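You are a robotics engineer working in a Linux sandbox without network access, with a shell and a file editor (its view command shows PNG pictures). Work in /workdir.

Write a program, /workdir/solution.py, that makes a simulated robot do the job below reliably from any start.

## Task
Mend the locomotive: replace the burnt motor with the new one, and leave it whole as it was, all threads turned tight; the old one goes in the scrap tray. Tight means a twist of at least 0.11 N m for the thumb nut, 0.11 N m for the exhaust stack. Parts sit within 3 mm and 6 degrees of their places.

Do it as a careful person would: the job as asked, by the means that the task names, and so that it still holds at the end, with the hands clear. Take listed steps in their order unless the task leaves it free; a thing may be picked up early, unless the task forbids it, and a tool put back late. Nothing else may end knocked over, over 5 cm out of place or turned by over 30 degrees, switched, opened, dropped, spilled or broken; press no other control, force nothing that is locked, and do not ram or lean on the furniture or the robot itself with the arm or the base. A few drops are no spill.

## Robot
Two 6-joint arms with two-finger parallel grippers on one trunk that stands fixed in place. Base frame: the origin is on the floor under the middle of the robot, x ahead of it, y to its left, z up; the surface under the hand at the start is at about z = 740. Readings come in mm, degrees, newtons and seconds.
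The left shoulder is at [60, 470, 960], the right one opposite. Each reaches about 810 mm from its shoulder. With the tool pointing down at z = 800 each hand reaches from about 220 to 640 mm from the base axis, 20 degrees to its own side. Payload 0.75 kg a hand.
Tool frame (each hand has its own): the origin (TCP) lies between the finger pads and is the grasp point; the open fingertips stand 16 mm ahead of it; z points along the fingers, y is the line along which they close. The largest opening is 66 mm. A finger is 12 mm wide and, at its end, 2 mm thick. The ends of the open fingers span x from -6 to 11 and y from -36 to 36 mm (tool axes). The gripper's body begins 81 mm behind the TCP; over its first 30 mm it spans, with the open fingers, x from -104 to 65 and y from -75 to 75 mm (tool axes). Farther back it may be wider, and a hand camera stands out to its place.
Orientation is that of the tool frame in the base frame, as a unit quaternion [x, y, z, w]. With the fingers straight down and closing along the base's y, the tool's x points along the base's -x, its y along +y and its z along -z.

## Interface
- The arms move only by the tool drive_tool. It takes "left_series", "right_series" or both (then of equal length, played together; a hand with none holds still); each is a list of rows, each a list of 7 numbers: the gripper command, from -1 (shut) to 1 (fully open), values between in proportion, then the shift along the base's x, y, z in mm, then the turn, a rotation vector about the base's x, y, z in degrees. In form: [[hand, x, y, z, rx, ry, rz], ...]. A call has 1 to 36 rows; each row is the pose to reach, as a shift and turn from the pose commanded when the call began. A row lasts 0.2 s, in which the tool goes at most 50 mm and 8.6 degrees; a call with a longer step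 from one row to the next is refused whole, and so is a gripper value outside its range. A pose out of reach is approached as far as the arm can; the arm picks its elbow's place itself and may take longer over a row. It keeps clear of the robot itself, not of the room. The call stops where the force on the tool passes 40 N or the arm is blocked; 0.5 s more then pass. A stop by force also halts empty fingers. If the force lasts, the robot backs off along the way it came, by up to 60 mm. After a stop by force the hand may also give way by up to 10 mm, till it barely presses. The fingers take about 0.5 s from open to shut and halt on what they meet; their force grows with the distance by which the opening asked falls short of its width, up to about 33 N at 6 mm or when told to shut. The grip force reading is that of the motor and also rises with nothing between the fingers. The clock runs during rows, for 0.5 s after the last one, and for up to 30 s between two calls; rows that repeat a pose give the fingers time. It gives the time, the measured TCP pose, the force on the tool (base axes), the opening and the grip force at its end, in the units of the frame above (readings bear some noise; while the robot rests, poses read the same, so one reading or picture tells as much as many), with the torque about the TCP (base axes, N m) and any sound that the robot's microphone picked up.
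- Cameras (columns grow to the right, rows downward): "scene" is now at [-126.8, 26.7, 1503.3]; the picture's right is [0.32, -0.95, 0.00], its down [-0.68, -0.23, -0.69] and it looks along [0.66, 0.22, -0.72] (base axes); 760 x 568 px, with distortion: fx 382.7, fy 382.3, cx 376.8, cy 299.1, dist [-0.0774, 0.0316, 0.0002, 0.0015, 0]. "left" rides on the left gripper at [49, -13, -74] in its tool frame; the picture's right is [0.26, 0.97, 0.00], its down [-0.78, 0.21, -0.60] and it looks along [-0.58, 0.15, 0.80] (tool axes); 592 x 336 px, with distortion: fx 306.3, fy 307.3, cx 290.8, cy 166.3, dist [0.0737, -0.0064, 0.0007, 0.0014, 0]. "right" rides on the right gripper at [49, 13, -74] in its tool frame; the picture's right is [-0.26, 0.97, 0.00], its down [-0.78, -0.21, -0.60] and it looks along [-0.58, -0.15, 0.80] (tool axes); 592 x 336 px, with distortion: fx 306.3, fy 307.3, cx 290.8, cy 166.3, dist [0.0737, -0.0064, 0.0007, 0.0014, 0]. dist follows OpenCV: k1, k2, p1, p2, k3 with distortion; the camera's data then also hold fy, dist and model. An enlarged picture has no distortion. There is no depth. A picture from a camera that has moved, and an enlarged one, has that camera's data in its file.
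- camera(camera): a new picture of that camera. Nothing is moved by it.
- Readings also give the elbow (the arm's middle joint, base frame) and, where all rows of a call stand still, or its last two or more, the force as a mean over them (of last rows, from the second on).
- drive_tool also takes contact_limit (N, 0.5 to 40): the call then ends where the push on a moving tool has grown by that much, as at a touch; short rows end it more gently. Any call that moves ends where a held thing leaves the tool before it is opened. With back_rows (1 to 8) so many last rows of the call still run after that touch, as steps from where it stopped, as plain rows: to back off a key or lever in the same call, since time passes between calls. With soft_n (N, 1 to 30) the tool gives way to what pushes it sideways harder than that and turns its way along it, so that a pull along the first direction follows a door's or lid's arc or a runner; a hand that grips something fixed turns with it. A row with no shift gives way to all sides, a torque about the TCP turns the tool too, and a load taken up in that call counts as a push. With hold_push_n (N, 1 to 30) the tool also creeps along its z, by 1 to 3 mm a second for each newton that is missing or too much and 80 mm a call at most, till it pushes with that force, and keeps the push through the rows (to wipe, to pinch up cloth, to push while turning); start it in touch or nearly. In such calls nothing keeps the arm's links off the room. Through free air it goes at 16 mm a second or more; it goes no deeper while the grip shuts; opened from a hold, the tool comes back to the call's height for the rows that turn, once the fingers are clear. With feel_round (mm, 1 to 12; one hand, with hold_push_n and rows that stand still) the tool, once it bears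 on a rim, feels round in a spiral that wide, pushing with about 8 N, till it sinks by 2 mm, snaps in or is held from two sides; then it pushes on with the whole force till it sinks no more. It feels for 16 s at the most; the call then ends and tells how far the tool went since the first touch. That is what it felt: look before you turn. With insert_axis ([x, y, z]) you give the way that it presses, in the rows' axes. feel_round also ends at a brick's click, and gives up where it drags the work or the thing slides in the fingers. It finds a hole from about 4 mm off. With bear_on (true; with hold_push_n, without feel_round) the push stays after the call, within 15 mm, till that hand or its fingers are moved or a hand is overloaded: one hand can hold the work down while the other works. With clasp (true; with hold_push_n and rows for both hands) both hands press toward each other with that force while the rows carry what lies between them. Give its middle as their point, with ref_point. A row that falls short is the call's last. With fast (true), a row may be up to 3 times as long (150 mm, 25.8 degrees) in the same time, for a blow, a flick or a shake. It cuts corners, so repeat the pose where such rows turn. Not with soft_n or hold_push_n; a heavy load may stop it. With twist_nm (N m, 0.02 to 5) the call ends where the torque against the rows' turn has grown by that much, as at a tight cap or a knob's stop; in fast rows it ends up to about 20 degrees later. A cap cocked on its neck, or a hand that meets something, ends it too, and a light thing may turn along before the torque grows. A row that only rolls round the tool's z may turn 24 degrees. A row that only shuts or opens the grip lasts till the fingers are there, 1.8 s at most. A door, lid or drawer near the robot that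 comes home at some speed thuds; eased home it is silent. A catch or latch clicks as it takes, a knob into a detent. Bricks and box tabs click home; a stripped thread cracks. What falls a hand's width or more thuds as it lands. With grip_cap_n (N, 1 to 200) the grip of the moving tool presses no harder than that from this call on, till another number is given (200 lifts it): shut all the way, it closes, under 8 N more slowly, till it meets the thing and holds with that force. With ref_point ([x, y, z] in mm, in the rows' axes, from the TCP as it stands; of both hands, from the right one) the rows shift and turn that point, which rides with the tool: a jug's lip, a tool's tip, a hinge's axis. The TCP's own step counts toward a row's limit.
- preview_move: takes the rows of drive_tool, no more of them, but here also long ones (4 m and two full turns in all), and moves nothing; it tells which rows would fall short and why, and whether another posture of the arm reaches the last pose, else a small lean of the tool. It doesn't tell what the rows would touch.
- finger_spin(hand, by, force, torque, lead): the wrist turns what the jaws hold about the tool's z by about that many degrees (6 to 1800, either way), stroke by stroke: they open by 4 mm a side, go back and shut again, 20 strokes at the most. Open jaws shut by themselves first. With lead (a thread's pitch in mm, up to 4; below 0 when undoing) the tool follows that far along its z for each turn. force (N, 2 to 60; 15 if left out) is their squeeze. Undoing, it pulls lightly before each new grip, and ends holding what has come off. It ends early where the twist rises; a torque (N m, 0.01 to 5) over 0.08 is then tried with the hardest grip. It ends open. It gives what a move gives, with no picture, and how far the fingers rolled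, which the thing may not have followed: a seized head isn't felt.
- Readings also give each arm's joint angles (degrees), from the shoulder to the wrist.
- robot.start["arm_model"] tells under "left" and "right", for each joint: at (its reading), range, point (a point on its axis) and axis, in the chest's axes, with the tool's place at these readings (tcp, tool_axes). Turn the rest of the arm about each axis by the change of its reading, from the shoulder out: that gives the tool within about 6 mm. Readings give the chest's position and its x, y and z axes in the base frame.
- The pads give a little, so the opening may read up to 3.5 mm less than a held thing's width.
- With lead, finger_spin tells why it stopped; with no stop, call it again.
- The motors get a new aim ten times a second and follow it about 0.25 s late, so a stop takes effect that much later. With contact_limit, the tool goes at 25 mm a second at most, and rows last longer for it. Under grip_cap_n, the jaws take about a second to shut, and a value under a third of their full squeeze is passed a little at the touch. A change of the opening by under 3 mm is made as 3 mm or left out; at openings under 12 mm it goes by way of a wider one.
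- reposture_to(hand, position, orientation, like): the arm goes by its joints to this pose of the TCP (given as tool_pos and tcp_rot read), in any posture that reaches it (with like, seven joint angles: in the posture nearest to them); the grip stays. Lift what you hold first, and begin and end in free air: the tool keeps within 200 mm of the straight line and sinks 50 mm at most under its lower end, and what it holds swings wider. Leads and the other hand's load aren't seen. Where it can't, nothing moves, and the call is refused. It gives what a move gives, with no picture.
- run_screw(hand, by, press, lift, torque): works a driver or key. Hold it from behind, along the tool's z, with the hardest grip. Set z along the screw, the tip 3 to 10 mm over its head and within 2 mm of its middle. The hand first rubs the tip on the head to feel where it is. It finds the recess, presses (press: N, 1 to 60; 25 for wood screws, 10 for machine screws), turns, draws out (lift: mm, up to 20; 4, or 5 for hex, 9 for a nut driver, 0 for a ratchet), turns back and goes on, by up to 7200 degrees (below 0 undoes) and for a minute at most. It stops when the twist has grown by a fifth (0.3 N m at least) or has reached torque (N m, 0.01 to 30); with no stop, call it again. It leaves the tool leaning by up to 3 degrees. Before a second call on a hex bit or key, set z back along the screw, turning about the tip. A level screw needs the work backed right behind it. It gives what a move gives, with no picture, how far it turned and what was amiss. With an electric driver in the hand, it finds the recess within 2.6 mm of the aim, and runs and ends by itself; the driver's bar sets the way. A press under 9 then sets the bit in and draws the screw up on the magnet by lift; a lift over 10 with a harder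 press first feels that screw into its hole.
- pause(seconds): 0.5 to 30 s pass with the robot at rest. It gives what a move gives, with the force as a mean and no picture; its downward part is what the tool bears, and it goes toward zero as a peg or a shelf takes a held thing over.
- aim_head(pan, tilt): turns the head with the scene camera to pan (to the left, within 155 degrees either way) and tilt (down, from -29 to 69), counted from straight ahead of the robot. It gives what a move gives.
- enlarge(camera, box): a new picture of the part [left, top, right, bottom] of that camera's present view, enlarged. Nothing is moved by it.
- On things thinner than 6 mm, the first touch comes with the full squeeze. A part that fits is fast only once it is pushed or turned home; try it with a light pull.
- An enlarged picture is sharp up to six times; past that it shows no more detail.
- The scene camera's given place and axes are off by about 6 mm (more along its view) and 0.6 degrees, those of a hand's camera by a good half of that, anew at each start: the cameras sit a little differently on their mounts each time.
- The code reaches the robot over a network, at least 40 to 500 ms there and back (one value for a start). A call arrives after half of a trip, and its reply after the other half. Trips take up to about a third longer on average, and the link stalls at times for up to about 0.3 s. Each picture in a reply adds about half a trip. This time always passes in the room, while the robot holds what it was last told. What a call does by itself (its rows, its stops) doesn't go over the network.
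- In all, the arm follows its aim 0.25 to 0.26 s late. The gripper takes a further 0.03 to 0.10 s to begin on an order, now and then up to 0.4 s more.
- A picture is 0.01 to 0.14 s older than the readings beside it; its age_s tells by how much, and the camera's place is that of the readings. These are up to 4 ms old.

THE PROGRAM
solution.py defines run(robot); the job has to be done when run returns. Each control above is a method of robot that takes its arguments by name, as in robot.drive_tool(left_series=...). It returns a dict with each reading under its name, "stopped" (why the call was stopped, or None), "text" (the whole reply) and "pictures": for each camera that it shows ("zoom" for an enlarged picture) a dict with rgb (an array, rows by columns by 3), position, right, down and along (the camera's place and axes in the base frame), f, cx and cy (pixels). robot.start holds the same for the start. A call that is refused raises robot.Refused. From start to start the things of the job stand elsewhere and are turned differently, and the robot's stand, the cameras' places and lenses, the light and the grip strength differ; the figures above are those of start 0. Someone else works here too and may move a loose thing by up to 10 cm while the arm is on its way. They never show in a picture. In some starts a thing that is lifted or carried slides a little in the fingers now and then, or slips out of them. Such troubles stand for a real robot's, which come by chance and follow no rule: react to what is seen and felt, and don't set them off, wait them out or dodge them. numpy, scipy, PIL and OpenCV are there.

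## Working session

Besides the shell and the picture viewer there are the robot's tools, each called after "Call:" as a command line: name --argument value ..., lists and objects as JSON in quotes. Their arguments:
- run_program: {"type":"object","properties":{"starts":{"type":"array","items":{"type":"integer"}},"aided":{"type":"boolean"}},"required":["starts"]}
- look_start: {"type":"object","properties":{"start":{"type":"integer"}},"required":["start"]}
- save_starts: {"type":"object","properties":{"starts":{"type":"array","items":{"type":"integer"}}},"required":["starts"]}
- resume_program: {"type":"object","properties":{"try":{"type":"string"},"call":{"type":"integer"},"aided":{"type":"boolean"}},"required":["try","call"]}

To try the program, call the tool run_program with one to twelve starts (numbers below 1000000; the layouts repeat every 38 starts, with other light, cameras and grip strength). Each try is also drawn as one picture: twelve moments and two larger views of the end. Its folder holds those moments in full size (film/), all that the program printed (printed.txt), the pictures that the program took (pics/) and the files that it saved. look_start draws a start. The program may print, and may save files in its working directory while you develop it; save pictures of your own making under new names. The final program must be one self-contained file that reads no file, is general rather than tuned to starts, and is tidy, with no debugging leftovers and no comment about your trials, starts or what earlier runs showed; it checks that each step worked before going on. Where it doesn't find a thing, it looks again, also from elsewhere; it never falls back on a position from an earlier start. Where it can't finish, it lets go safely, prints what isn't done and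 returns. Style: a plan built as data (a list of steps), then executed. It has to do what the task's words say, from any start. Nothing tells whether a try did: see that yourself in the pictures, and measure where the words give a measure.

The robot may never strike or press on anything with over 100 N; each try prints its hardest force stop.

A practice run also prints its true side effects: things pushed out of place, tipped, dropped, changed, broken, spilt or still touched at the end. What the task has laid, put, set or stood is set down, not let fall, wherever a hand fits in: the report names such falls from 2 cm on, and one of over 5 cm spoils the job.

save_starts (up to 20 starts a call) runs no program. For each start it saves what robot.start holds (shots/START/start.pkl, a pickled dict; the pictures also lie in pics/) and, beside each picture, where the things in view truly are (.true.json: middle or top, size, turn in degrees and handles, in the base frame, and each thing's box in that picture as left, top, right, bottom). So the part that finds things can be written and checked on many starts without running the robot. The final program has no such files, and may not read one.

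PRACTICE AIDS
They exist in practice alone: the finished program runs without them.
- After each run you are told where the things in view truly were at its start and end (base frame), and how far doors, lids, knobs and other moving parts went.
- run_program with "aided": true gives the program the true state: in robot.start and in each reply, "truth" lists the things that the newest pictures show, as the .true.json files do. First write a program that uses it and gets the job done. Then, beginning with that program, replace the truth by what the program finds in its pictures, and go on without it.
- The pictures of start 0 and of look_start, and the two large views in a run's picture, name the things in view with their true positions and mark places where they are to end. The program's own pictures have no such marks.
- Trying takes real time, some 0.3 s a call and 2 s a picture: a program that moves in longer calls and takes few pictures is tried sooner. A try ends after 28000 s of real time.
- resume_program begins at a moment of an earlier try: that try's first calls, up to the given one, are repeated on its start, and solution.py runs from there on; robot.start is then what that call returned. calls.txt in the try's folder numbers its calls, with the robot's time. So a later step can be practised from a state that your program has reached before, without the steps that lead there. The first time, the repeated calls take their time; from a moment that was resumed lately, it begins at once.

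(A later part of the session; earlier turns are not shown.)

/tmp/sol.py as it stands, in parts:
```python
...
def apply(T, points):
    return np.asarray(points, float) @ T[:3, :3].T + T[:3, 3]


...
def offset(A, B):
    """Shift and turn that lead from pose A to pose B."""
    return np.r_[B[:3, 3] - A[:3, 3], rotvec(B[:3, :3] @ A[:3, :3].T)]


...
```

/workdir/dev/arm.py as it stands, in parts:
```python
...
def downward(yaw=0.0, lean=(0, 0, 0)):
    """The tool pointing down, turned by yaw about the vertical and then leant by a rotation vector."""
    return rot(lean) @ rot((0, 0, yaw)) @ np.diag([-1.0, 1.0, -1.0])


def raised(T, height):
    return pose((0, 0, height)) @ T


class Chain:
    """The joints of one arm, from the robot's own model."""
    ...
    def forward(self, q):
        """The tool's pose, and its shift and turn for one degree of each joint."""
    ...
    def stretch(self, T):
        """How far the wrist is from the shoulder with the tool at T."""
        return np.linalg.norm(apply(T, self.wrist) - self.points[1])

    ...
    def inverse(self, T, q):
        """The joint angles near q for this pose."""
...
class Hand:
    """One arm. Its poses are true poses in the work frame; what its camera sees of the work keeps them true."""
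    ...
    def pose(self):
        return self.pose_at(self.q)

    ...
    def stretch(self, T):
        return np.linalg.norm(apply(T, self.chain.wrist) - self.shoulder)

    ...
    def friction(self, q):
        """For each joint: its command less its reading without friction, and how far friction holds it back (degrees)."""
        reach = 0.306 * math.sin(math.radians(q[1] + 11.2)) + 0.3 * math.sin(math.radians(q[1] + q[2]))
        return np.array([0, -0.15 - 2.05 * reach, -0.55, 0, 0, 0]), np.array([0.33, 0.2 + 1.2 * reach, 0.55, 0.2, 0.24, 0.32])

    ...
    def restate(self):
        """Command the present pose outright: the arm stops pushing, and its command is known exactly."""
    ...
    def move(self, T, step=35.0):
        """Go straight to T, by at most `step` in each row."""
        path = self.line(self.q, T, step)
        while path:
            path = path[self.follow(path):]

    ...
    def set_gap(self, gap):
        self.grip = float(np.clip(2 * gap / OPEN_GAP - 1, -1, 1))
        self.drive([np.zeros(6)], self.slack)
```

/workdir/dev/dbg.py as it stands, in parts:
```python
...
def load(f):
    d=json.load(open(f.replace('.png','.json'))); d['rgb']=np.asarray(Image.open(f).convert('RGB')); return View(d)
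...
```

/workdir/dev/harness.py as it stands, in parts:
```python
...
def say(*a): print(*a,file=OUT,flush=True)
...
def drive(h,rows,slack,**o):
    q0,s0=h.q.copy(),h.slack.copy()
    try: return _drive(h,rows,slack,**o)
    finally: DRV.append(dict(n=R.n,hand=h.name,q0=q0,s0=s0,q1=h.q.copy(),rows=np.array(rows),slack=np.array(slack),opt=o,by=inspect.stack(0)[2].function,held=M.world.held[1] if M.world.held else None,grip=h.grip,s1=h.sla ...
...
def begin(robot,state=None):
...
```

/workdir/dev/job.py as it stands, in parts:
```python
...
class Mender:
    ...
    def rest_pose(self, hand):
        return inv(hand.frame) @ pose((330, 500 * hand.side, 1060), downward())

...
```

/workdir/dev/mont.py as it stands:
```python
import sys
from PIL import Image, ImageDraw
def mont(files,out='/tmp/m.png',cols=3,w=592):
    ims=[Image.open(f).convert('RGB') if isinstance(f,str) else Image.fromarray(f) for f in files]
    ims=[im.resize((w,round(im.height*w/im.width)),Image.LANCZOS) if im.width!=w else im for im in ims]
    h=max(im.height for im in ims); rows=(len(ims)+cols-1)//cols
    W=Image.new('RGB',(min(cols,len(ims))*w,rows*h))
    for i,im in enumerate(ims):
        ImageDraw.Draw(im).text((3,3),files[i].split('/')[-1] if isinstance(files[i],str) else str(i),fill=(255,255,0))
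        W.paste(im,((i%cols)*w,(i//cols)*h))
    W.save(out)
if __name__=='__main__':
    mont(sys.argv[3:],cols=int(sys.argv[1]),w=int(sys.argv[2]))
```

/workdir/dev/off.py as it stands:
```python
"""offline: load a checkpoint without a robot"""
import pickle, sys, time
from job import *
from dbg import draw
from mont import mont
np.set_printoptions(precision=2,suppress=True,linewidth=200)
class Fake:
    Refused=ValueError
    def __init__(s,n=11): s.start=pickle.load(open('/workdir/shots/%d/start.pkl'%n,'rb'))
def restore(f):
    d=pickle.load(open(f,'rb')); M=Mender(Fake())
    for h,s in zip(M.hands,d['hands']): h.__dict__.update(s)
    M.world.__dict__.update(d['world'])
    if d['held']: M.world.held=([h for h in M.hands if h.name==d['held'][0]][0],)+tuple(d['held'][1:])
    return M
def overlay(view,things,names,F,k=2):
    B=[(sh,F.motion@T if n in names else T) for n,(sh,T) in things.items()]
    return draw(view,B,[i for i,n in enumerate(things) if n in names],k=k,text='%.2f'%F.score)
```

View /tmp/m.png

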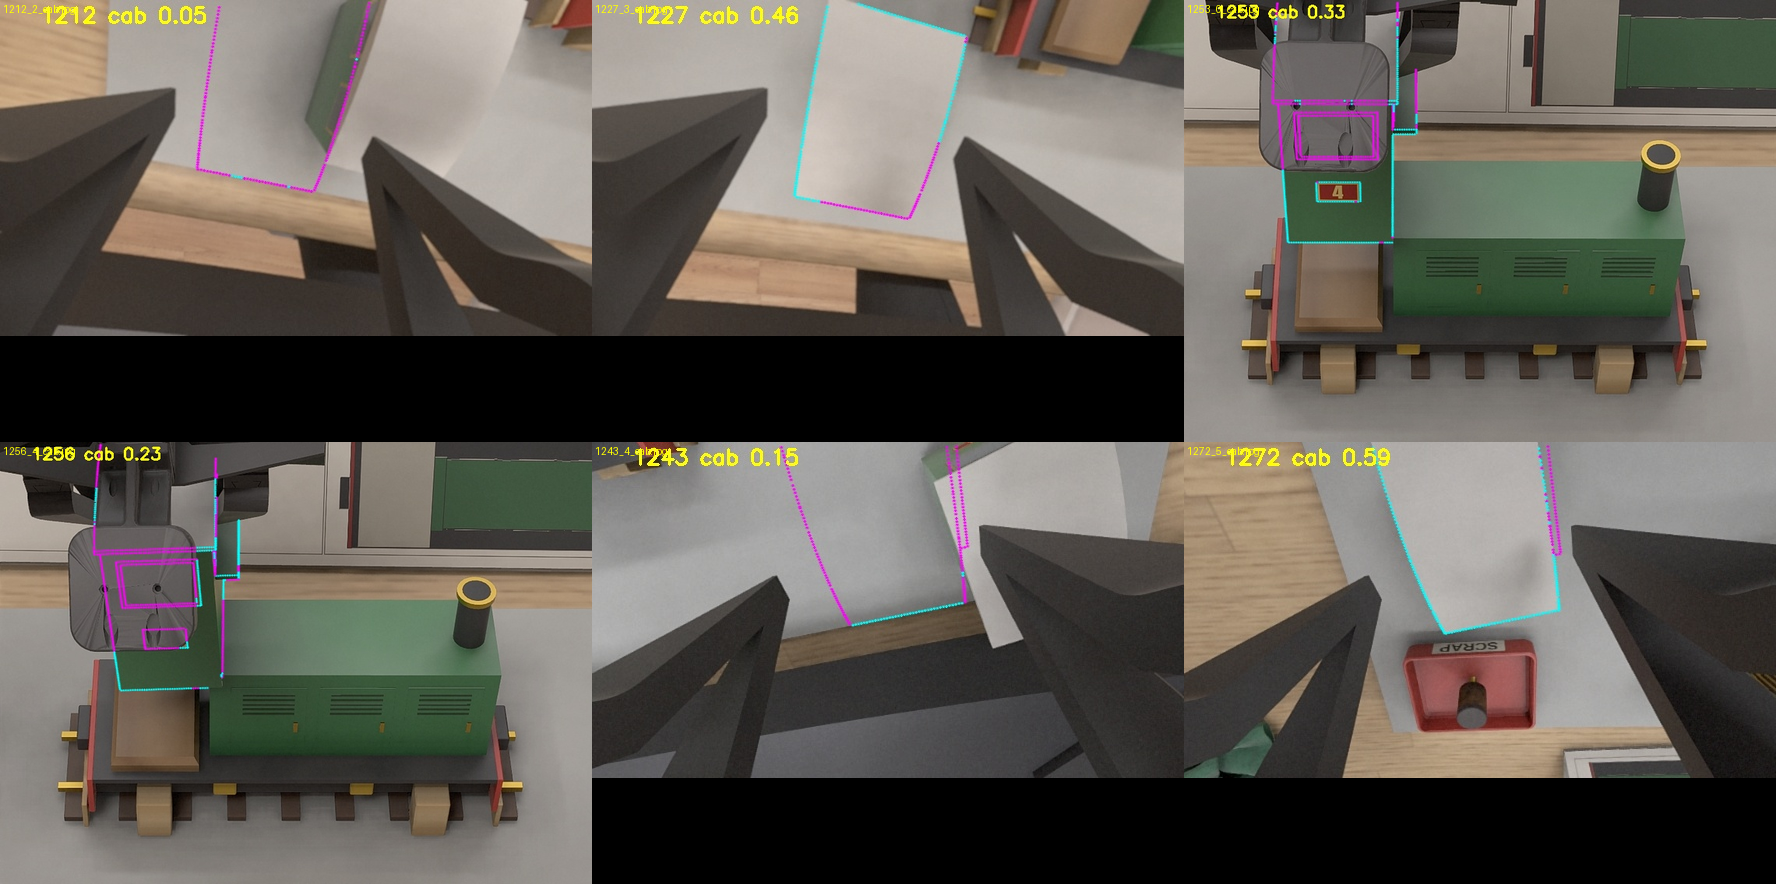

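```bash
cd /workdir; cat > /tmp/a1.py <<'E'
import sys,pickle,numpy as np,glob
sys.path.insert(0,'/workdir/dev')
from job import *
np.set_printoptions(precision=1,suppress=True,linewidth=220,sign=' ',floatmode='fixed')
for f in sorted(glob.glob('/workdir/runs/043_start*/drv.pkl')):
    D=pickle.load(open(f,'rb')); print(f)
    line=[];prev=None
    for d in D:
        g=d['goal']
        if g is not None and d['held'] and PARTS[d['held']].place is not None and np.linalg.norm(g[0][:2]-apply(pose(PARTS[d['held']].place),PARTS[d['held']].key)[:2])<1 and d['held'] in ('front nut','rear nut','stack','new motor'):
            miss=apply(d['T'],g[1])-g[0]
            h=apply(d['T'],g[1])[2]-PARTS[d['held']].place[2]
            if prev is not None and d['n']>prev+1: print('  ',name,hand,'q3 %.0f'%q3,' '.join(line)); line=[]
            line.append('[%.0f|%.1f,%.1f]'%(h,miss[0],miss[1])); prev=d['n']; name=d['held']; hand=d['hand']; q3=d['q1'][2]
    if line: print('  ',name,hand,'q3 %.0f'%q3,' '.join(line))
E
python /tmp/a1.py | cut -c1-250
```

```text
/workdir/runs/043_start0/drv.pkl
   new motor left q3 68 [17|-1.8,-0.5] [21|1.0,-0.3] [23|0.9,-1.3] [20|-0.2,-0.5] [18|-0.9,1.6] [19|0.8,-0.3] [17|0.3,-0.9] [14|-0.3,-0.4] [9|-0.8,0.3] [8|0.1,-0.2] [5|0.1,-0.2] [1|0.0,-0.0]
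   front nut left q3 52 [21|1.0,-3.3] [16|0.6,-0.2] [17|-0.9,1.2] [17|-0.2,0.4] [17|0.1,-0.9] [17|0.2,0.1] [16|1.7,-1.3] [12|0.2,-0.5] [10|0.0,-0.7] [10|0.2,-0.9]
   rear nut left q3 73 [15|-0.9,0.8] [15|-0.5,1.4] [20|2.0,-0.9] [21|0.1,-0.6] [17|1.1,0.3] [17|0.1,0.3] [13|-0.7,0.5] [10|-0.6,0.3] [10|0.2,-0.6] [5|-0.2,-0.5]
   stack left q3 28 [16|-1.0,-2.1] [15|0.9,1.0] [19|0.8,0.4] [19|0.7,-1.4] [14|-0.7,0.2] [21|0.5,-0.7] [20|0.5,-0.8] [16|0.3,-0.3] [7|-0.3,-0.3] [7|-0.5,-0.2] [7|-0.5,-0.2]
/workdir/runs/043_start1/drv.pkl
   stack right q3 32 [31|0.7,0.1] [40|-0.8,0.9] [47|0.4,0.8]
   rear nut left q3 55 [25|-0.0,0.6] [31|0.7,-0.1] [38|0.3,-0.9]
   new motor left q3 43 [18|-2.0,0.6] [22|1.4,-0.6] [23|0.7,-0.1] [18|-1.1,-0.4] [17|-1.0,0.9] [20|-0.2,0.3] [18|0.9,-0.9] [13|0.0,0.0] [12|0.4,-0.6] [7|-0.2,0.2] [5|0.2,-0.5] [-0|-0.4,0.5]
   front nut left q3 24 [20|3.6,0.2] [11|-1.5,-1.0] [11|0.7,1.0] [28|0.9,-1.6] [10|-1.2,0.6] [25|0.4,-1.3] [15|-0.1,1.7] [23|0.3,-2.1]
/workdir/runs/043_start12/drv.pkl
   stack right q3 57 [27|0.2,-0.6] [32|-0.8,-1.0] [36|-0.6,-0.1]
   new motor left q3 47 [19|-0.4,0.1] [16|-1.1,1.5] [23|0.9,-1.0] [23|0.4,-0.4] [20|0.5,-1.0] [17|-2.1,1.8] [14|0.7,-0.9] [13|1.7,-1.5] [5|-0.9,1.0] [3|-0.5,0.6] [2|0.3,-0.4]
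   front nut right q3 48 [18|1.4,-0.4] [17|0.7,-0.3] [17|-0.4,0.5] [15|-1.0,-0.0] [14|-0.6,0.3] [14|-0.5,-0.0] [10|0.1,0.1] [9|0.8,0.4] [5|0.1,-0.0]
   rear nut left q3 39 [14|-1.4,-0.1] [14|-0.4,0.2] [14|0.5,-0.3] [20|0.7,-0.4] [20|0.1,0.1] [19|-0.1,-0.1] [12|-0.8,0.9] [11|-0.2,0.1] [11|0.7,-1.0] [10|0.8,-0.9]
/workdir/runs/043_start13/drv.pkl
   stack right q3 35 [36|1.1,1.3]
   rear nut left q3 57 [24|-0.8,0.4] [32|0.6,-1.2] [37|-0.2,-0.1]
   new motor left q3 47 [20|-0.8,1.4] [20|0.2,-0.4] [22|0.4,-0.7] [22|0.2,-0.3] [23|0.3,-0.1] [16|-0.8,1.0] [15|1.5,-1.2] [12|0.6,-0.8] [6|-0.4,0.4] [0|-1.0,0.8] [0|-0.9,0.8]
   front nut left q3 36 [31|0.9,-1.1] [15|-0.2,0.1] [12|-0.6,0.8] [8|-0.3,-0.4] [5|-0.6,0.1]
   rear nut left q3 58 [18|0.1,0.1] [15|0.1,0.1] [13|0.3,0.1] [12|0.5,-0.0] [12|1.8,-1.5]
/workdir/runs/043_start16/drv.pkl
   stack right q3 54 [28|0.3,0.2] [31|-0.9,-1.0] [38|0.1,0.0]
/workdir/runs/043_start2/drv.pkl
   new motor left q3 47 [21|-1.2,-1.1] [21|0.8,-0.0] [21|0.5,-0.8] [17|-0.8,0.6] [17|-0.5,-0.3] [18|-0.6,0.6] [16|0.3,-0.3] [13|1.1,-2.0] [13|1.5,-2.6]
   new motor left q3 65 [22|0.9,1.0] [21|0.8,-0.3] [21|1.0,-0.7] [21|1.1,-1.0] [22|1.0,-1.0] [22|1.2,-0.6] [22|1.4,-1.5] [22|2.2,-3.3]
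   new motor left q3 67 [23|-0.4,-0.8] [23|-0.1,-2.5] [22|0.3,-3.0] [23|0.2,-3.0] [23|-0.9,-1.8] [23|-0.1,-1.8] [24|-0.0,-1.9] [23|-0.0,-1.6]
   new motor left q3 46 [20|-0.0,2.2] [19|-0.3,-0.3] [19|-0.4,0.5] [20|0.2,0.4] [22|1.8,0.1] [22|-1.1,-0.9] [19|1.4,0.2] [17|-0.9,-1.0] [14|-0.6,-2.4] [13|-0.0,-3.2] [14|0.1,-3.7]
   new motor left q3 56 [22|-1.4,-0.3] [21|-0.2,-0.4] [20|-0.3,-0.4] [20|-0.3,-0.4] [20|-0.3,-0.4] [20|-0.3,-0.3] [19|1.3,-1.2] [19|2.0,-2.4]
   new motor left q3 60 [21|-1.8,-0.6] [21|1.6,0.3] [21|2.2,0.7] [21|2.4,0.5] [21|2.8,0.4] [21|2.4,0.4] [21|3.2,-0.2] [20|4.7,-2.1]
   new motor right q3 89 [21|-0.1,-0.2] [17|-0.1,-0.1] [14|-0.1,-0.3] [11|0.6,-0.5] [7|0.6,-0.7] [4|0.1,-0.1] [1|-0.1,0.1]
   front nut right q3 75 [17|0.1,0.7] [16|-0.1,-0.1] [14|0.8,-0.9] [13|1.8,0.7] [9|0.1,0.3] [4|-0.0,-0.2]
   rear nut right q3 57 [17|0.9,-0.3] [16|0.4,-0.7] [16|-0.0,-0.1] [14|0.1,0.9] [9|-0.3,1.2] [6|-0.5,0.4]
   stack right q3 82 [16|-0.1,0.1] [13|-0.7,-0.1] [11|-0.1,0.2] [9|0.3,0.4] [5|-0.2,0.0]
/workdir/runs/043_start4/drv.pkl
   stack right q3 72 [28|1.5,1.6] [34|0.8,0.9] [36|-0.5,-0.4]
   rear nut right q3 41 [25|-0.2,-0.1] [34|0.5,0.8] [36|-0.1,0.1]
   front nut right q3 67 [26|1.3,0.9] [30|-0.1,-0.1] [34|-0.6,-0.7]
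   new motor left q3 47 [21|1.2,1.2] [18|-1.9,-0.4] [16|1.0,2.2] [21|-1.1,-1.8] [22|1.9,-0.1] [21|-0.7,-2.0] [18|1.7,1.1] [16|-1.3,-1.5] [12|1.3,0.7] [7|-0.8,-0.1] [7|-0.1,-1.7] [5|-0.1,-1.3]
   front nut right q3 67 [18|0.1,0.5] [16|-0.1,0.2] [13|0.2,0.7] [9|0.4,-0.1] [6|0.3,-0.1]
   rear nut right q3 41 [18|1.1,0.2] [16|0.3,-0.7] [12|-0.6,-1.6] [17|-0.1,-1.0] [16|-0.0,-0.1] [14|0.2,0.4] [9|-0.3,-0.2] [6|-0.3,-0.2] [5|-0.4,-0.1]
   stack right q3 76 [17|0.2,1.0] [17|-0.3,0.5] [16|-0.4,0.2] [16|0.0,0.5] [16|0.0,0.3] [13|-0.2,0.3] [10|-0.1,0.3] [6|-0.1,0.2]
/workdir/runs/043_start5/drv.pkl
   rear nut right q3 54 [27|0.8,-0.5] [32|-0.6,0.2] [38|1.5,-0.6]
   new motor left q3 60 [20|0.7,0.5] [17|-0.6,0.2] [17|-1.1,0.1] [21|-1.0,-1.4] [22|0.4,-1.0] [22|-0.1,-0.2] [19|0.6,-0.8] [14|0.0,1.4] [11|0.4,1.1] [8|0.6,0.6] [5|1.0,0.4] [5|1.1,0.3]
   front nut right q3 77 [18|-0.3,0.1] [15|1.8,-0.1] [11|-1.2,0.8] [10|-1.1,0.8] [10|0.3,1.3]
   front nut right q3 76 [18|3.3,-1.7] [19|-0.2,1.3] [20|1.2,-0.7] [15|-1.6,0.2] [15|0.7,-0.7] [15|-0.7,0.5] [12|0.9,-0.6] [8|-0.4,0.9] [8|-0.2,1.0]
/workdir/runs/043_start8/drv.pkl
   stack right q3 92 [28|0.7,0.4] [32|-0.7,-0.4] [39|0.3,0.2]
   new motor left q3 51 [20|-0.4,1.1] [18|-0.6,1.1] [19|0.5,-0.4] [19|0.3,-0.2] [19|0.2,-0.2] [16|0.3,-0.4] [14|0.1,-0.5] [10|-0.0,-0.1] [8|1.3,-2.3] [8|1.3,-2.3]
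   new motor left q3 63 [21|-0.7,0.1] [21|-0.2,-0.6] [20|-0.1,0.5] [19|-0.2,0.2] [17|0.2,-0.7] [16|0.6,-1.3] [15|2.1,-3.2]
   new motor left q3 71 [22|-1.4,-0.4] [22|-0.5,-1.5] [21|-0.4,-1.2] [21|-0.4,-1.2] [21|-0.5,-1.1] [21|-0.6,-1.0] [21|1.1,-2.7] [21|1.5,-3.7]
   new motor left q3 50 [21|0.1,-0.6] [18|-0.3,0.1] [16|-0.8,0.5] [21|0.1,-0.9] [21|-0.1,-0.2] [14|-0.3,1.4] [14|0.1,1.3] [10|1.2,0.3] [8|0.1,0.2] [7|-0.0,-1.0] [6|0.4,-2.1]
   front nut right q3 89 [17|1.1,0.1] [16|-0.1,-0.1] [14|-0.8,0.4] [11|-0.3,0.9] [9|0.2,-0.3] [6|0.0,0.1]
   rear nut right q3 71 [17|0.7,0.4] [16|0.4,-0.6] [15|-0.1,0.5] [15|-0.2,0.4] [15|-0.2,0.4] [15|-0.3,0.3] [12|-0.4,0.3] [10|0.4,1.0] [4|-0.6,0.6]
   stack right q3 94 [17|0.5,0.6] [17|0.6,-0.5] [17|0.3,-0.8] [16|0.2,-0.3] [15|-0.3,0.2] [15|0.2,0.8] [12|0.4,-0.2] [8|0.4,0.8] [6|0.0,0.5]
/workdir/runs/043_start9/drv.pkl
   front nut right q3 59 [27|0.4,0.8] [29|-0.8,-0.7] [36|0.0,0.4]
   new motor left q3 45 [22|1.2,-0.5] [22|0.5,-0.9] [18|-1.1,1.2] [25|0.9,-1.6] [21|1.1,-1.5] [18|-0.3,0.3] [13|-0.3,1.2] [12|0.3,0.3] [7|-0.1,1.0] [6|-0.4,-0.7] [1|-0.1,-0.7]
   front nut right q3 62 [17|0.1,0.3] [14|0.4,0.3] [12|0.2,0.4] [7|-0.3,-0.3] [6|-0.1,-0.2]
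   rear nut left q3 58 [17|0.1,-0.5] [17|0.3,-0.5] [17|0.3,-0.3] [16|0.1,0.0] [16|0.7,-0.4] [12|0.4,0.0] [12|0.5,-0.3] [5|-1.1,-0.7]
   stack right q3 71 [14|-1.3,-0.3] [20|0.7,1.9] [20|1.1,2.3] [19|1.0,1.4] [16|-0.5,-0.6] [15|-0.6,-0.6] [11|0.4,0.1] [8|-0.0,-0.0] [6|0.1,0.3]
```

```bash
cd /workdir; awk '/STEP 8/,/STEP 9/' runs/043_start2/out.txt | cut -c1-200 | grep -v "sight_over_place loco\|take_bearings" | head -90
```

```text
STEP 8 put_on new motor
   plan new motor left pitch 34 J6 [18, -3] stretch [425, 577] to [  0. -14. 779.] lean [ 27.5 -18.3] [ 16.2 -29. ]
   549 sight_loose/sight new motor x [-0.1 -0.  -1.6  0.1  0.   0. ] s0.74 n124
   560 ease x4 miss [0.1 0.  0.8]
   561 shut gap 22.4 pad [ 52.2 236.4 784.4] tilt [ 26.5 -17.5]
   viewpoint [-65.   0.]
   568 sight_held/sight new motor x [ 0.1 -0.6  0.  -2.4  0.9  0.1] s0.47 n186
   570 sight_held/sight new motor x [ 0.3  0.1 -0.1  0.9 -0.8  0. ] s0.56 n188
   571 sight_over_place/sight new motor x [0. 0. 0. 0. 0. 0.] s0.00 n0
   571 hangs at [  5.6   2.8  43.8   1.   -0.1 -59.6]
   573 sight_held/sight new motor x [ 0.1 -0.1 -0.1  0.1 -0.2 -0.1] s0.58 n185
   574 sight_over_place/sight new motor x [0. 0. 0. 0. 0. 0.] s0.00 n0
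   574 hangs at [ -1.6  -0.7  44.2   0.7  -0.2 -60.3]
   576 sight_held/sight new motor x [-0.1  0.1  0.1  0.1  0.2 -0.2] s0.56 n188
   577 sight_over_place/sight new motor x [0. 0. 0. 0. 0. 0.] s0.00 n0
   577 hangs at [  2.3   1.2  27.5  -0.2   0.2 -60.1]
   579 sight_held/sight new motor x [-0.  -0.1 -0.1 -0.2  0.2 -0.1] s0.55 n188
   580 sight_over_place/sight new motor x [0. 0. 0. 0. 0. 0.] s0.00 n0
   580 hangs at [ -2.6  -1.4  21.7  -0.2   0.2 -60. ]
   582 sight_held/sight new motor x [-0.   0.1  0.1  0.2 -0.2 -0.1] s0.55 n187
   583 sight_over_place/sight new motor x [0. 0. 0. 0. 0. 0.] s0.00 n0
   583 hangs at [  0.7   1.6  26.1   0.4   0.1 -60.1]
   589 ease x6 miss [-0.6  0.6 -2.4]
   592 plumb x3 miss [ 1.5 -2.6 12.1]
   593 press (4,) {} foot [  2.1 -17.7 791.6] F [-0.2, -2.8, 5.1] | 
   STOP 595 drive_tool stopped in row 6 (left hand): it sank and bears again, or is held from two sides; the commanded pose is now the measured one
   596 press (6,) {'feel_round': 3} foot [  4.1 -20.9 787. ] F [-5.5, 9.4, -0.6] | the left tool went since the first touch: [0.3, -2.0, -5.2] / stopped in row 6 (left hand): it sank and bears again, 
   597 press (4,) {} foot [  5.8 -23.3 786.1] F [1.9, -2.4, 7.1] | 
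   600 plumb x2 miss [0.1 0.  0.8]
   602 sight_held/sight new motor x [ 0.2 -0.5  0.3  9.3  5.3 -0.1] s0.58 n186
   603 sight_over_place/sight new motor x [0. 0. 0. 0. 0. 0.] s0.00 n0
   603 hangs at [ -3.3   6.3  22.3   5.9  10.2 -59.8]
   605 sight_held/sight new motor x [-0.2  0.3  0.   0.3  0.2 -0. ] s0.58 n191
   606 sight_over_place/sight new motor x [ 0.1  0.3  0.   0.  -0.   0. ] s0.05 n12
   606 hangs at [  0.2   1.1  22.    0.3   0.4 -60.2]
   612 ease x6 miss [ 1.2 -0.6  1.6]
   614 plumb x2 miss [ 2.2 -3.3 21. ]
   615 press (4,) {} foot [  2.  -17.1 801. ] F [4.8, -6.2, 6.3] | 
   617 press (6,) {'feel_round': 3} foot [  3.  -25.6 796.1] F [-1.4, 5.8, 7.8] | the left tool went since the first touch: [-1.5, -5.0, -3.7]
   618 press (4,) {} foot [  3.  -25.4 796. ] F [0.6, 4.7, 7.0] | 
   621 plumb x2 miss [-0.3  0.7 -2.6]
   623 sight_held/sight new motor x [ 0.1 -0.2 -0.1  1.5  1.2  0.2] s0.58 n188
   624 sight_over_place/sight new motor x [ 0.1  0.4  0.   0.  -0.   0. ] s0.10 n12
   624 hangs at [ -0.7   0.1  22.2   0.7   1.9 -59.8]
   626 sight_held/sight new motor x [-0.3  0.3  0.1  0.  -0.1  0. ] s0.53 n195
   627 sight_over_place/sight new motor x [ 0.7  0.4  0.5  0.  -0.  -0. ] s0.12 n15
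   627 hangs at [ -0.8   0.3  25.1   0.1  -0.1 -60.1]
   633 ease x6 miss [-0.1 -1.8  3.2]
   635 plumb x2 miss [-0.  -1.6 22.2]
   636 press (4,) {} foot [  0.  -15.9 802.2] F [-0.6, -0.9, 6.1] | 
   STOP 638 drive_tool stopped in row 6 (left hand): it sank and bears again, or is held from two sides; the commanded pose is now the measured one
   639 press (6,) {'feel_round': 3} foot [  6.2 -23.6 793.7] F [0.4, -0.7, 0.3] | the left tool went since the first touch: [4.9, -3.3, -7.7] / stopped in row 6 (left hand): it sank and bears again, o
   640 press (4,) {} foot [  7.  -26.  793.7] F [-4.3, 5.4, 7.4] | 
   643 plumb x2 miss [-1.7  0.7 -5.5]
!! 643 Trouble with the new motor: the new motor does not go home.
  File "/workdir/dev/job.py", line 511, in perform
  File "/workdir/dev/job.py", line 435, in put_on
  File "/workdir/dev/job.py", line 315, in seat

== saved t643 call 643 t 927.6 real 928
   648 sight_held/sight new motor x [ 0.2  0.2  0.3  1.  -0.2 -0. ] s0.59 n191
   650 press (3,) {} foot [-80.9 222.6 750.2] F [-4.3, 1.6, 7.7] | 
   661 survey/follow_loco loco x [ 0.6  0.2  0.   0.   0.  -0. ] s0.54 n2836
   661 survey/follow_loco loco x [ 0.6 -0.2 -0.   0.   0.   0. ] s0.60 n1509
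   661 survey/confirm new motor x [-1.3  4.2 -0.  -0.   0.   0.7] s0.65 n113
   plan new motor left pitch 34 J6 [-99, -3] stretch [336, 576] to [  0. -14. 779.] lean [ 16.6 -28.8] [ 16.2 -29. ]
   664 sight_loose/sight new motor x [ 0.2 -2.7 -2.   0.1  0.1 -0. ] s0.73 n128
   672 shut gap 22.1 pad [-80.3 224.  782.5] tilt [ 17.1 -29.1]
   viewpoint [-65.   0.]
   679 sight_held/sight new motor x [-0.1 -0.5  0.4 -0.9 -1.1 -0. ] s0.46 n191
   681 sight_held/sight new motor x [ 0.1  0.1 -0.1  0.6 -0.6  0. ] s0.59 n188
   682 sight_over_place/sight new motor x [0. 0. 0. 0. 0. 0.] s0.00 n0
   682 hangs at [  5.5   2.   44.2   0.8  -0.4 -59.5]
   684 sight_held/sight new motor x [-0.  -0.1 -0.  -0.1  0.3  0. ] s0.60 n187
   685 sight_over_place/sight new motor x [0. 0. 0. 0. 0. 0.] s0.00 n0
   685 hangs at [ -2.3  -2.2  43.9  -0.3   0.3 -60.2]
   687 sight_held/sight new motor x [-0.1  0.1  0.1  0.  -0.   0.1] s0.59 n191
   688 sight_over_place/sight new motor x [0. 0. 0. 0. 0. 0.] s0.00 n0
   688 hangs at [ -1.8   0.   25.6   0.4   0.2 -60.5]
   694 ease x6 miss [-1.1 -0.9  2.3]
   699 plumb x5 miss [ 0.1 -3.7 12.6]
   700 press (4,) {} foot [  0.7 -18.3 792.3] F [4.7, -9.9, 5.8] | 
   STOP 702 drive_tool stopped in row 6 (left hand): it sank and bears again, or is held from two sides; the commanded pose is now the measured one
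   703 press (6,) {'feel_round': 3} foot [  3.5 -19.  784.8] F [-4.7, 5.6, 0.9] | the left tool went since the first touch: [-0.3, 0.5, -8.4] / stopped in row 6 (left hand): it sank and bears again, o
   704 press (4,) {} foot [  3.8 -19.7 784.5] F [-1.6, 3.5, 9.0] | 
   707 plumb x2 miss [-0.3  0.9 -0.7]
   709 sight_held/sight new motor x [ 0.3 -0.4  0.2  2.5  1.9 -0. ] s0.57 n191
   710 sight_over_place/sight new motor x [0. 0. 0. 0. 0. 0.] s0.00 n0
   710 hangs at [ -1.6   2.6  18.3   1.7   3.6 -60.4]
   712 sight_held/sight new motor x [-0.2  0.2  0.1  0.2 -0.1 -0.1] s0.55 n191
```

```bash
cd /workdir; ls runs/043_start2/ov | grep -E "^0(58|60|62)" | tr '\n' ' '; python dev/mont.py 3 592 runs/043_start2/ov/0582_*new*.jpg runs/043_start2/ov/0583_*loco*.jpg runs/043_start2/ov/0605_*new*.jpg runs/043_start2/ov/0606_*loco*.jpg  runs/043_start2/ov/0626_*new*.jpg runs/043_start2/ov/0627_*loco*.jpg
```

```text
0580_0_newmotor.jpg 0580_9_loco.jpg 0582_1_loco.jpg 0582_2_newmotor.jpg 0583_3_loco.jpg 0583_4_newmotor.jpg 0602_5_loco.jpg 0602_6_newmotor.jpg 0603_7_loco.jpg 0603_8_newmotor.jpg 0605_0_newmotor.jpg 0605_9_loco.jpg 0606_1_loco.jpg 0606_2_newmotor.jpg 0623_3_loco.jpg 0623_4_newmotor.jpg 0624_5_loco.jpg 0624_6_newmotor.jpg 0626_7_loco.jpg 0626_8_newmotor.jpg 0627_0_newmotor.jpg 0627_9_loco.jpg 
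```

View /tmp/m.png

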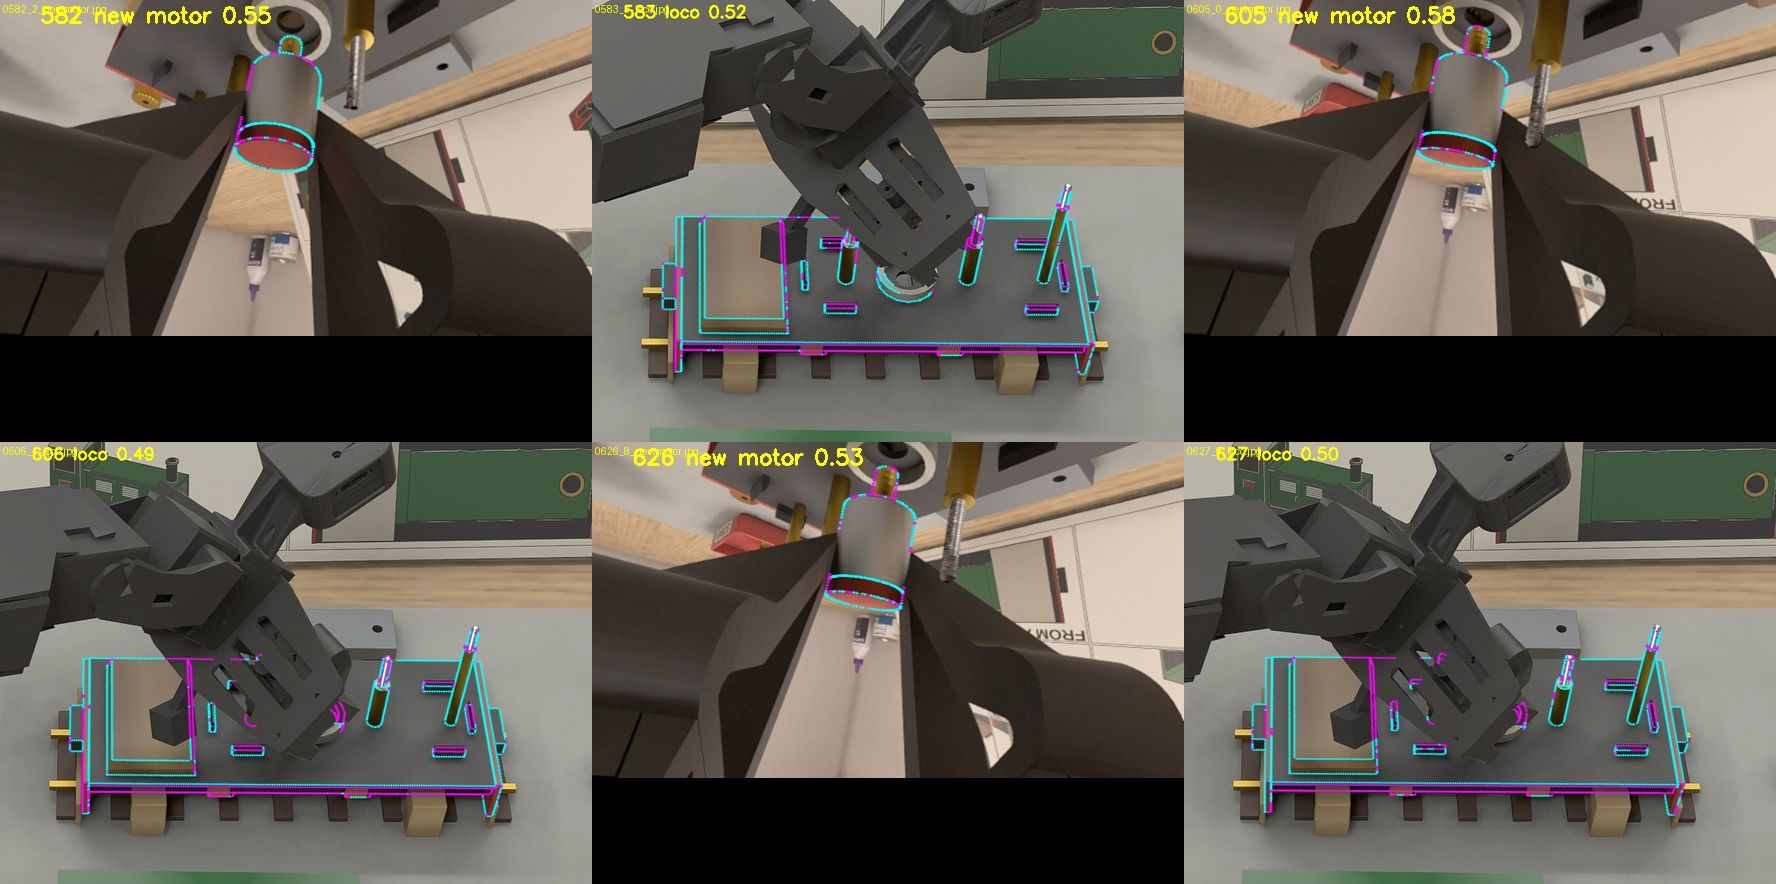

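```bash
cd /workdir; cat > /tmp/a2.py <<'E'
import sys,pickle,numpy as np,glob,collections
sys.path.insert(0,'/workdir/dev')
from job import *
from off import Fake
np.set_printoptions(precision=2,suppress=True,linewidth=220,sign=' ',floatmode='fixed')
CH={n:Chain(Fake().start,n) for n in('left','right')}
ALL=collections.defaultdict(list)
for f in sorted(glob.glob('/workdir/runs/043_start*/drv.pkl')):
    D=pickle.load(open(f,'rb'))
    S=collections.defaultdict(list)
    for p,d in zip(D,D[1:]):
        if d['by']!='steer' or p['by']!='steer' or d['n']!=p['n']+1 or d['hand']!=p['hand']: continue
        ch=CH[d['hand']]; q=d['q0']+Hand.friction(None,d['q0'])[0]+d['s0']
        if q[2]<40: continue
        T=ch.forward(q)[0]
        try: dc=ch.inverse(pose(d['rows'][-1][:3])@T,q)-q
        except Trouble: continue
        w=d['q1']-d['q0']; wp=p['q1']-p['q0']
        for j in range(5):
            if abs(wp[j])>.12 and abs(w[j])>.12:
                k='rev' if wp[j]*w[j]<0 else 'same'
                S[d['hand'],j,k].append((dc[j]-w[j])*np.sign(w[j])); ALL[d['hand'],j,k].append((dc[j]-w[j])*np.sign(w[j]))
    for h in('left','right'):
        print(f.split('/')[3],h,' '.join('J%d %.2f(%d)'%(j+1,np.median(S[h,j,'rev'])/2 if S[h,j,'rev'] else np.nan,len(S[h,j,'rev'])) for j in range(5)))
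for k in sorted(ALL): v=np.array(ALL[k]); print(k,len(v),np.percentile(v,[10,25,50,75,90]))
E
python /tmp/a2.py
```

```text
043_start0 left J1 0.29(29) J2 nan(0) J3 0.47(39) J4 0.10(1) J5 0.10(47)
043_start0 right J1 0.28(1) J2 nan(0) J3 nan(0) J4 nan(0) J5 0.16(1)
043_start1 left J1 0.29(14) J2 nan(0) J3 0.47(22) J4 nan(0) J5 0.12(24)
043_start1 right J1 0.27(11) J2 nan(0) J3 0.43(6) J4 0.11(4) J5 0.12(8)
043_start12 left J1 0.32(2) J2 0.27(1) J3 0.58(8) J4 nan(0) J5 0.12(9)
043_start12 right J1 nan(0) J2 nan(0) J3 0.44(12) J4 nan(0) J5 0.12(19)
043_start13 left J1 0.30(6) J2 nan(0) J3 0.48(15) J4 nan(0) J5 0.12(15)
043_start13 right J1 nan(0) J2 nan(0) J3 0.40(3) J4 nan(0) J5 0.09(3)
043_start16 left J1 0.27(7) J2 nan(0) J3 0.45(1) J4 nan(0) J5 0.10(3)
043_start16 right J1 0.31(1) J2 nan(0) J3 0.73(2) J4 nan(0) J5 0.20(1)
043_start2 left J1 0.28(13) J2 nan(0) J3 0.48(8) J4 0.10(17) J5 0.14(8)
043_start2 right J1 0.34(1) J2 0.29(2) J3 0.52(26) J4 -0.02(2) J5 0.12(35)
043_start4 left J1 0.25(47) J2 nan(0) J3 0.49(11) J4 0.16(2) J5 0.15(12)
043_start4 right J1 0.32(1) J2 nan(0) J3 0.42(30) J4 nan(0) J5 0.10(27)
043_start5 left J1 0.28(7) J2 nan(0) J3 0.49(3) J4 0.15(2) J5 0.11(4)
043_start5 right J1 0.24(458) J2 nan(0) J3 0.41(102) J4 nan(0) J5 0.09(93)
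043_start8 left J1 nan(0) J2 nan(0) J3 0.38(3) J4 0.06(2) J5 0.08(4)
043_start8 right J1 0.31(7) J2 0.05(2) J3 0.41(39) J4 nan(0) J5 0.11(49)
043_start9 left J1 0.31(9) J2 nan(0) J3 0.47(17) J4 nan(0) J5 0.08(22)
043_start9 right J1 0.29(4) J2 -0.07(1) J3 0.47(28) J4 nan(0) J5 0.12(32)
('left', 0, 'rev') 134 [ 0.47  0.50  0.56  0.60  0.62]
('left', 0, 'same') 9 [-0.27 -0.16 -0.10 -0.05 -0.04]
('left', 1, 'rev') 1 [ 0.54  0.54  0.54  0.54  0.54]
('left', 1, 'same') 282 [-0.17 -0.08 -0.01  0.07  0.14]
('left', 2, 'rev') 127 [ 0.48  0.77  0.95  1.07  1.17]
('left', 2, 'same') 543 [-0.32 -0.17 -0.05  0.09  0.23]
('left', 3, 'rev') 24 [ 0.06  0.16  0.21  0.29  0.33]
('left', 3, 'same') 72 [-0.16 -0.08 -0.02  0.04  0.13]
('left', 4, 'rev') 148 [ 0.02  0.13  0.22  0.32  0.39]
('left', 4, 'same') 675 [-0.18 -0.10 -0.01  0.09  0.16]
('right', 0, 'rev') 484 [ 0.42  0.45  0.49  0.53  0.57]
('right', 0, 'same') 5 [-0.13 -0.09 -0.05 -0.04 -0.04]
('right', 1, 'rev') 5 [-0.11 -0.07  0.29  0.45  0.60]
('right', 1, 'same') 691 [-0.14 -0.07  0.00  0.07  0.13]
('right', 2, 'rev') 248 [ 0.57  0.71  0.84  0.99  1.11]
('right', 2, 'same') 1130 [-0.26 -0.16 -0.05  0.07  0.18]
('right', 3, 'rev') 6 [-0.04  0.11  0.16  0.25  0.30]
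('right', 3, 'same') 20 [-0.10 -0.06 -0.01  0.03  0.06]
('right', 4, 'rev') 268 [ 0.04  0.13  0.21  0.30  0.39]
('right', 4, 'same') 1443 [-0.15 -0.08 -0.01  0.07  0.15]
```

```bash
cd /workdir; cat solution.py; python - <<'E'
import pickle
L=pickle.load(open('/workdir/runs/048_start1/log.pkl','rb')); print(len(L)); print(L[5])
E
```

```text
import sys; sys.path.insert(0,'/workdir/dev')
from harness import *
@guarded
def run(robot):
    R,M=begin(robot); rng=np.random.default_rng(int(abs(robot.start['left_tool_pos'][0])*10)); LOG=[]
    for h in M.hands: h.move(M.rest_pose(h))
    for h in M.hands:
      h.set_gap(20)
      for y in (66,-15,-59):
        T=pose((300,y*h.side,865),downward(-60*h.side))
        h.move(raised(T,110)); h.move(T); h.restate(); say(h.name,h.stretch(T),h.q)
        c=h.q+h.friction(h.q)[0]; G=h.chain.forward(c)[0]; c0=c.copy()
        R.reposture_to(hand=h.name,position=G[:3,3].tolist(),like=np.insert(c,2,0).tolist(),orientation=Rotation.from_matrix(G[:3,:3]).as_quat().tolist())
        r=(G[:3,3]-h.shoulder)*(1,1,0); r/=np.linalg.norm(r); t=np.cross((0,0,1),r); z=np.array([0,0,1.]); B=np.array([r,t,z]); at=np.zeros(3)
        for k in range(44):
            s=np.array([rng.choice([0,.3,.7,1.5])*rng.choice([-1,1]),rng.choice([0,.5,2,6])*rng.choice([-1,1]),rng.choice([0,-2.2,-3,-4])])
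            if k%11==10: s[2]=-at[2]
            s[:2]*=np.where(np.abs(at+s)[:2]>(3,8),-1,1); at=at+s; step=s@B
            rows=[step+z*2.2,step]
            cs=[h.chain.inverse(pose(x)@G,c) for x in rows]; G=pose(step)@G; c=cs[-1]
            rep=R.drive_tool(**{h.name+'_series':[[h.grip,*map(float,x),0,0,0] for x in rows]})
            h.read(rep); LOG.append((h.name,y,cs,h.q.copy(),s,offset(G,h.chain.forward(h.q)[0])[:3]@B.T,rep[h.name+'_contact_force']))
        h.aim=G[:3,:3]; h.move(raised(h.pose,110))
      h.move(M.rest_pose(h))
    pickle.dump(LOG,open('log.pkl','wb'))
264
('left', 66, [array([58.43321657, 30.01715094, 85.60831044, -0.13537187, 63.31808864,
       -1.79919177]), array([58.43321662, 30.20335264, 85.74948024, -0.13576015, 62.99071799,
       -1.7983258 ])], array([ 5.87299264e+01,  3.07492067e+01,  8.60271587e+01, -8.60085565e-02,
        6.33344543e+01, -1.46796003e+00]), array([ 1.5,  6. , -2.2]), array([-3.78181577, -2.64629247, -5.83640087]), [-2.8, 3.0, 2.7])
```

```bash
cd /workdir; cat > /tmp/a3.py <<'E'
import sys,pickle,numpy as np,glob,collections
from scipy.optimize import minimize
np.set_printoptions(precision=3,suppress=True,linewidth=220,sign=' ',floatmode='fixed')
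SEQ=[]
for f in sorted(glob.glob('/workdir/runs/048_start*/log.pkl')):
    L=pickle.load(open(f,'rb'))
    for k in range(0,len(L),44):
        s=L[k:k+44]; SEQ.append((f,s[0][0],s[0][1],np.array([x[2] for x in s]),np.array([x[3] for x in s])))
def resid(seq,j,play,sag,creep,use_mid=True):
    _,_,_,C,Q=seq; c=C[:,:,j]; q=Q[:,j]
    p=q[:-1].copy()
    for r in ((0,1) if use_mid else (1,)):
        t=c[1:,r]-sag; p=t-np.clip(t-p,-play,play)
    p=p+creep*(t-p)
    return (q[1:]-p)[2:]
for y in (66,-15,-59):
  for j in (0,1,2,4):
    out=[]
    for s in SEQ:
        if s[2]!=y: continue
        d=(s[3][:,1,j]-s[4][:,j]); 
        best=min((minimize(lambda x:np.mean(resid(s,j,*x)**2),[p0,np.median(d)+o,0.1],method='Nelder-Mead') for p0 in (.15,.4) for o in (0,.3)),key=lambda r:r.fun)
        out.append([*best.x,np.sqrt(best.fun)])
    out=np.array(out); print('y',y,'q3 %.0f'%s[4][0,2],'J%d'%(j+1),'left',np.median(out[0::2],0),'right',np.median(out[1::2],0),'sd',out.std(0))
E
python /tmp/a3.py
```

```text
y 66 q3 37 J1 left [ 0.300 -0.029  0.049  0.028] right [ 0.363  0.027  0.050  0.031] sd [ 0.052  0.036  0.019  0.008]
y 66 q3 37 J2 left [ 0.799 -1.249  0.035  0.045] right [ 0.793 -1.158  0.025  0.045] sd [ 0.027  0.078  0.017  0.010]
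y 66 q3 37 J3 left [ 0.621 -0.467  0.088  0.065] right [ 0.570 -0.619  0.095  0.071] sd [ 0.091  0.118  0.061  0.014]
y 66 q3 37 J5 left [ 0.228  0.106 -0.242  0.066] right [ 0.255  0.169  0.010  0.072] sd [ 0.047  0.216  1.352  0.013]
y -15 q3 37 J1 left [ 0.318 -0.004  0.043  0.031] right [ 0.338  0.018  0.021  0.029] sd [ 0.032  0.031  0.022  0.005]
y -15 q3 37 J2 left [ 0.873 -1.332  0.031  0.031] right [ 0.862 -1.364  0.024  0.032] sd [ 0.039  0.093  0.014  0.024]
y -15 q3 37 J3 left [ 0.641 -0.518  0.139  0.100] right [ 0.704 -0.595  0.153  0.098] sd [ 0.486  0.193  0.114  0.031]
y -15 q3 37 J5 left [ 0.249  0.111 -0.003  0.079] right [ 0.306  0.145  0.222  0.083] sd [ 0.089  0.207  0.306  0.027]
y -59 q3 37 J1 left [ 0.286  0.002  0.026  0.030] right [ 0.367  0.019  0.032  0.027] sd [ 0.051  0.029  0.015  0.005]
y -59 q3 37 J2 left [ 0.939 -1.367  0.019  0.058] right [ 0.898 -1.484  0.030  0.057] sd [ 0.125  0.221  0.034  0.014]
y -59 q3 37 J3 left [ 0.842 -0.805  0.306  0.181] right [ 0.837 -0.467  0.170  0.228] sd [ 0.362  0.363  0.199  0.051]
y -59 q3 37 J5 left [ 0.303  0.264  0.144  0.120] right [ 0.316 -0.044  0.138  0.151] sd [ 0.318  0.268  0.384  0.041]
```

```bash
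cd /workdir; cat > solution.py <<'E'
import sys; sys.path.insert(0,'/workdir/dev')
from harness import *
CFG=dict(j1=.33,j3=.55,j45=(.2,.24),leg=0)
def friction(self,q):
    reach = 0.306 * math.sin(math.radians(q[1] + 11.2)) + 0.3 * math.sin(math.radians(q[1] + q[2]))
    return np.array([0, -0.15 - 2.05 * reach, -0.55, 0, 0, 0]), np.array([CFG['j1'], 0.2 + 1.2 * reach, CFG['j3'], *CFG['j45'], 0.32])
Hand.friction=friction
def steer(self, goal, point, depth=0.4):
    T, J = self.chain.forward(self.q)
    lever = J[:3] + np.radians(np.cross(J[3:].T, T[:3, :3] @ point)).T
    changes = np.linalg.inv(J)[:, :3]
    way = self.frame[:3, :3] @ (goal - apply(self.pose, point))
    play = self.friction(self.q)[1]
    leg=np.array([0,0,-CFG['leg']]); last=changes@leg
    grid = np.stack(np.meshgrid(*[np.linspace(-1, 1, 11)] * 3), -1).reshape(-1, 3) * (0.5, 1, 1) @ (changes @ np.linalg.inv(changes[:3])).T
    best, bend = changes @ way, 0
    for span in (1.8, 1.0, 0.3, 0.08, 0.02):
        slack = self.slack + best + grid * span
        went = slack - (1 - CREEP) * np.clip(np.clip(slack-last,-play,play)+last, -play, play)
        miss = went @ lever.T + bend - way
        miss[:, 2] *= depth + 0.03 * np.abs(miss[:, 2])
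        taken_up = slack - went - self.slack
        k = np.argmin((miss ** 2).sum(1) + (taken_up[:, :3] ** 2) @ (0.15, 0.15, 0.3))
        best = best + grid[k] * span
        bend = apply(self.chain.forward(self.q + went[k])[0], point) - apply(T, point) - lever @ went[k]
    command = self.command()[0]
    shift = offset(self.chain.forward(command)[0], self.chain.forward(command + best)[0]) * (1, 1, 1, 0, 0, 0)
    first=shift-np.r_[leg,0,0,0]
    count = min(35, math.ceil(np.linalg.norm(first) / 4 + 1e-9))
    self.drive([first * (k + 1) / count for k in range(count)]+([shift] if CFG['leg'] else []), self.slack + best)
Hand.steer=steer
V={'A':(dict(j1=.33,j3=.55,j45=(.2,.24),leg=0),1),'B':(dict(j1=.28,j3=.5,j45=(.17,.21),leg=0),1),'C':(dict(j1=.28,j3=.5,j45=(.17,.21),leg=0),0),
   'D':(dict(j1=.28,j3=.55,j45=(.2,.24),leg=2.2),1),'E':(dict(j1=.28,j3=.55,j45=(.2,.24),leg=2.2),0)}
@guarded
def run(robot):
    R,M=begin(robot); rng=np.random.default_rng(int(abs(robot.start['left_tool_pos'][0])*10)); LOG=[]
    for h in M.hands: h.move(M.rest_pose(h))
    for h in M.hands:
      h.set_gap(20)
      for y in (40,-25,-59):
        T=pose((300,y*h.side,865),downward(-60*h.side))
        h.move(raised(T,110)); h.move(raised(T,30)); h.restate(); say(h.name,h.stretch(T),h.q)
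        point=np.array([3.5,0,21]); key=apply(T,point)
        r=(T[:3,3]-h.shoulder)*(1,1,0); r/=np.linalg.norm(r); B=np.array([r,np.cross((0,0,1),r),(0,0,1)])
        for rep in range(3):
          for v,(cfg,ease) in V.items():
            CFG.update(cfg)
            try:
                h.move(pose((*rng.normal(0,3,2),22))@T,12); h.move(pose((*rng.normal(0,1,2),12))@T,12); n0=R.n; tr=[]
                if ease: h.ease(key+(0,0,7),point,.35,.1); hs=np.linspace(apply(h.pose,point)[2]-key[2],-4.5,5)[1:]
                else: hs=(10,7.5,5,2.5,-1,-4.5)
                for z in hs:
                    h.steer(key+(0,0,z),point,.6); tr.append(B@(apply(h.pose,point)-key))
                LOG.append((h.name,y,v,R.n-n0,np.array(tr)))
            except Trouble as t: say(v,t)
        h.move(raised(h.pose,110))
      h.move(M.rest_pose(h))
    pickle.dump(LOG,open('log.pkl','wb'))
E
```

```text
(no output)
```

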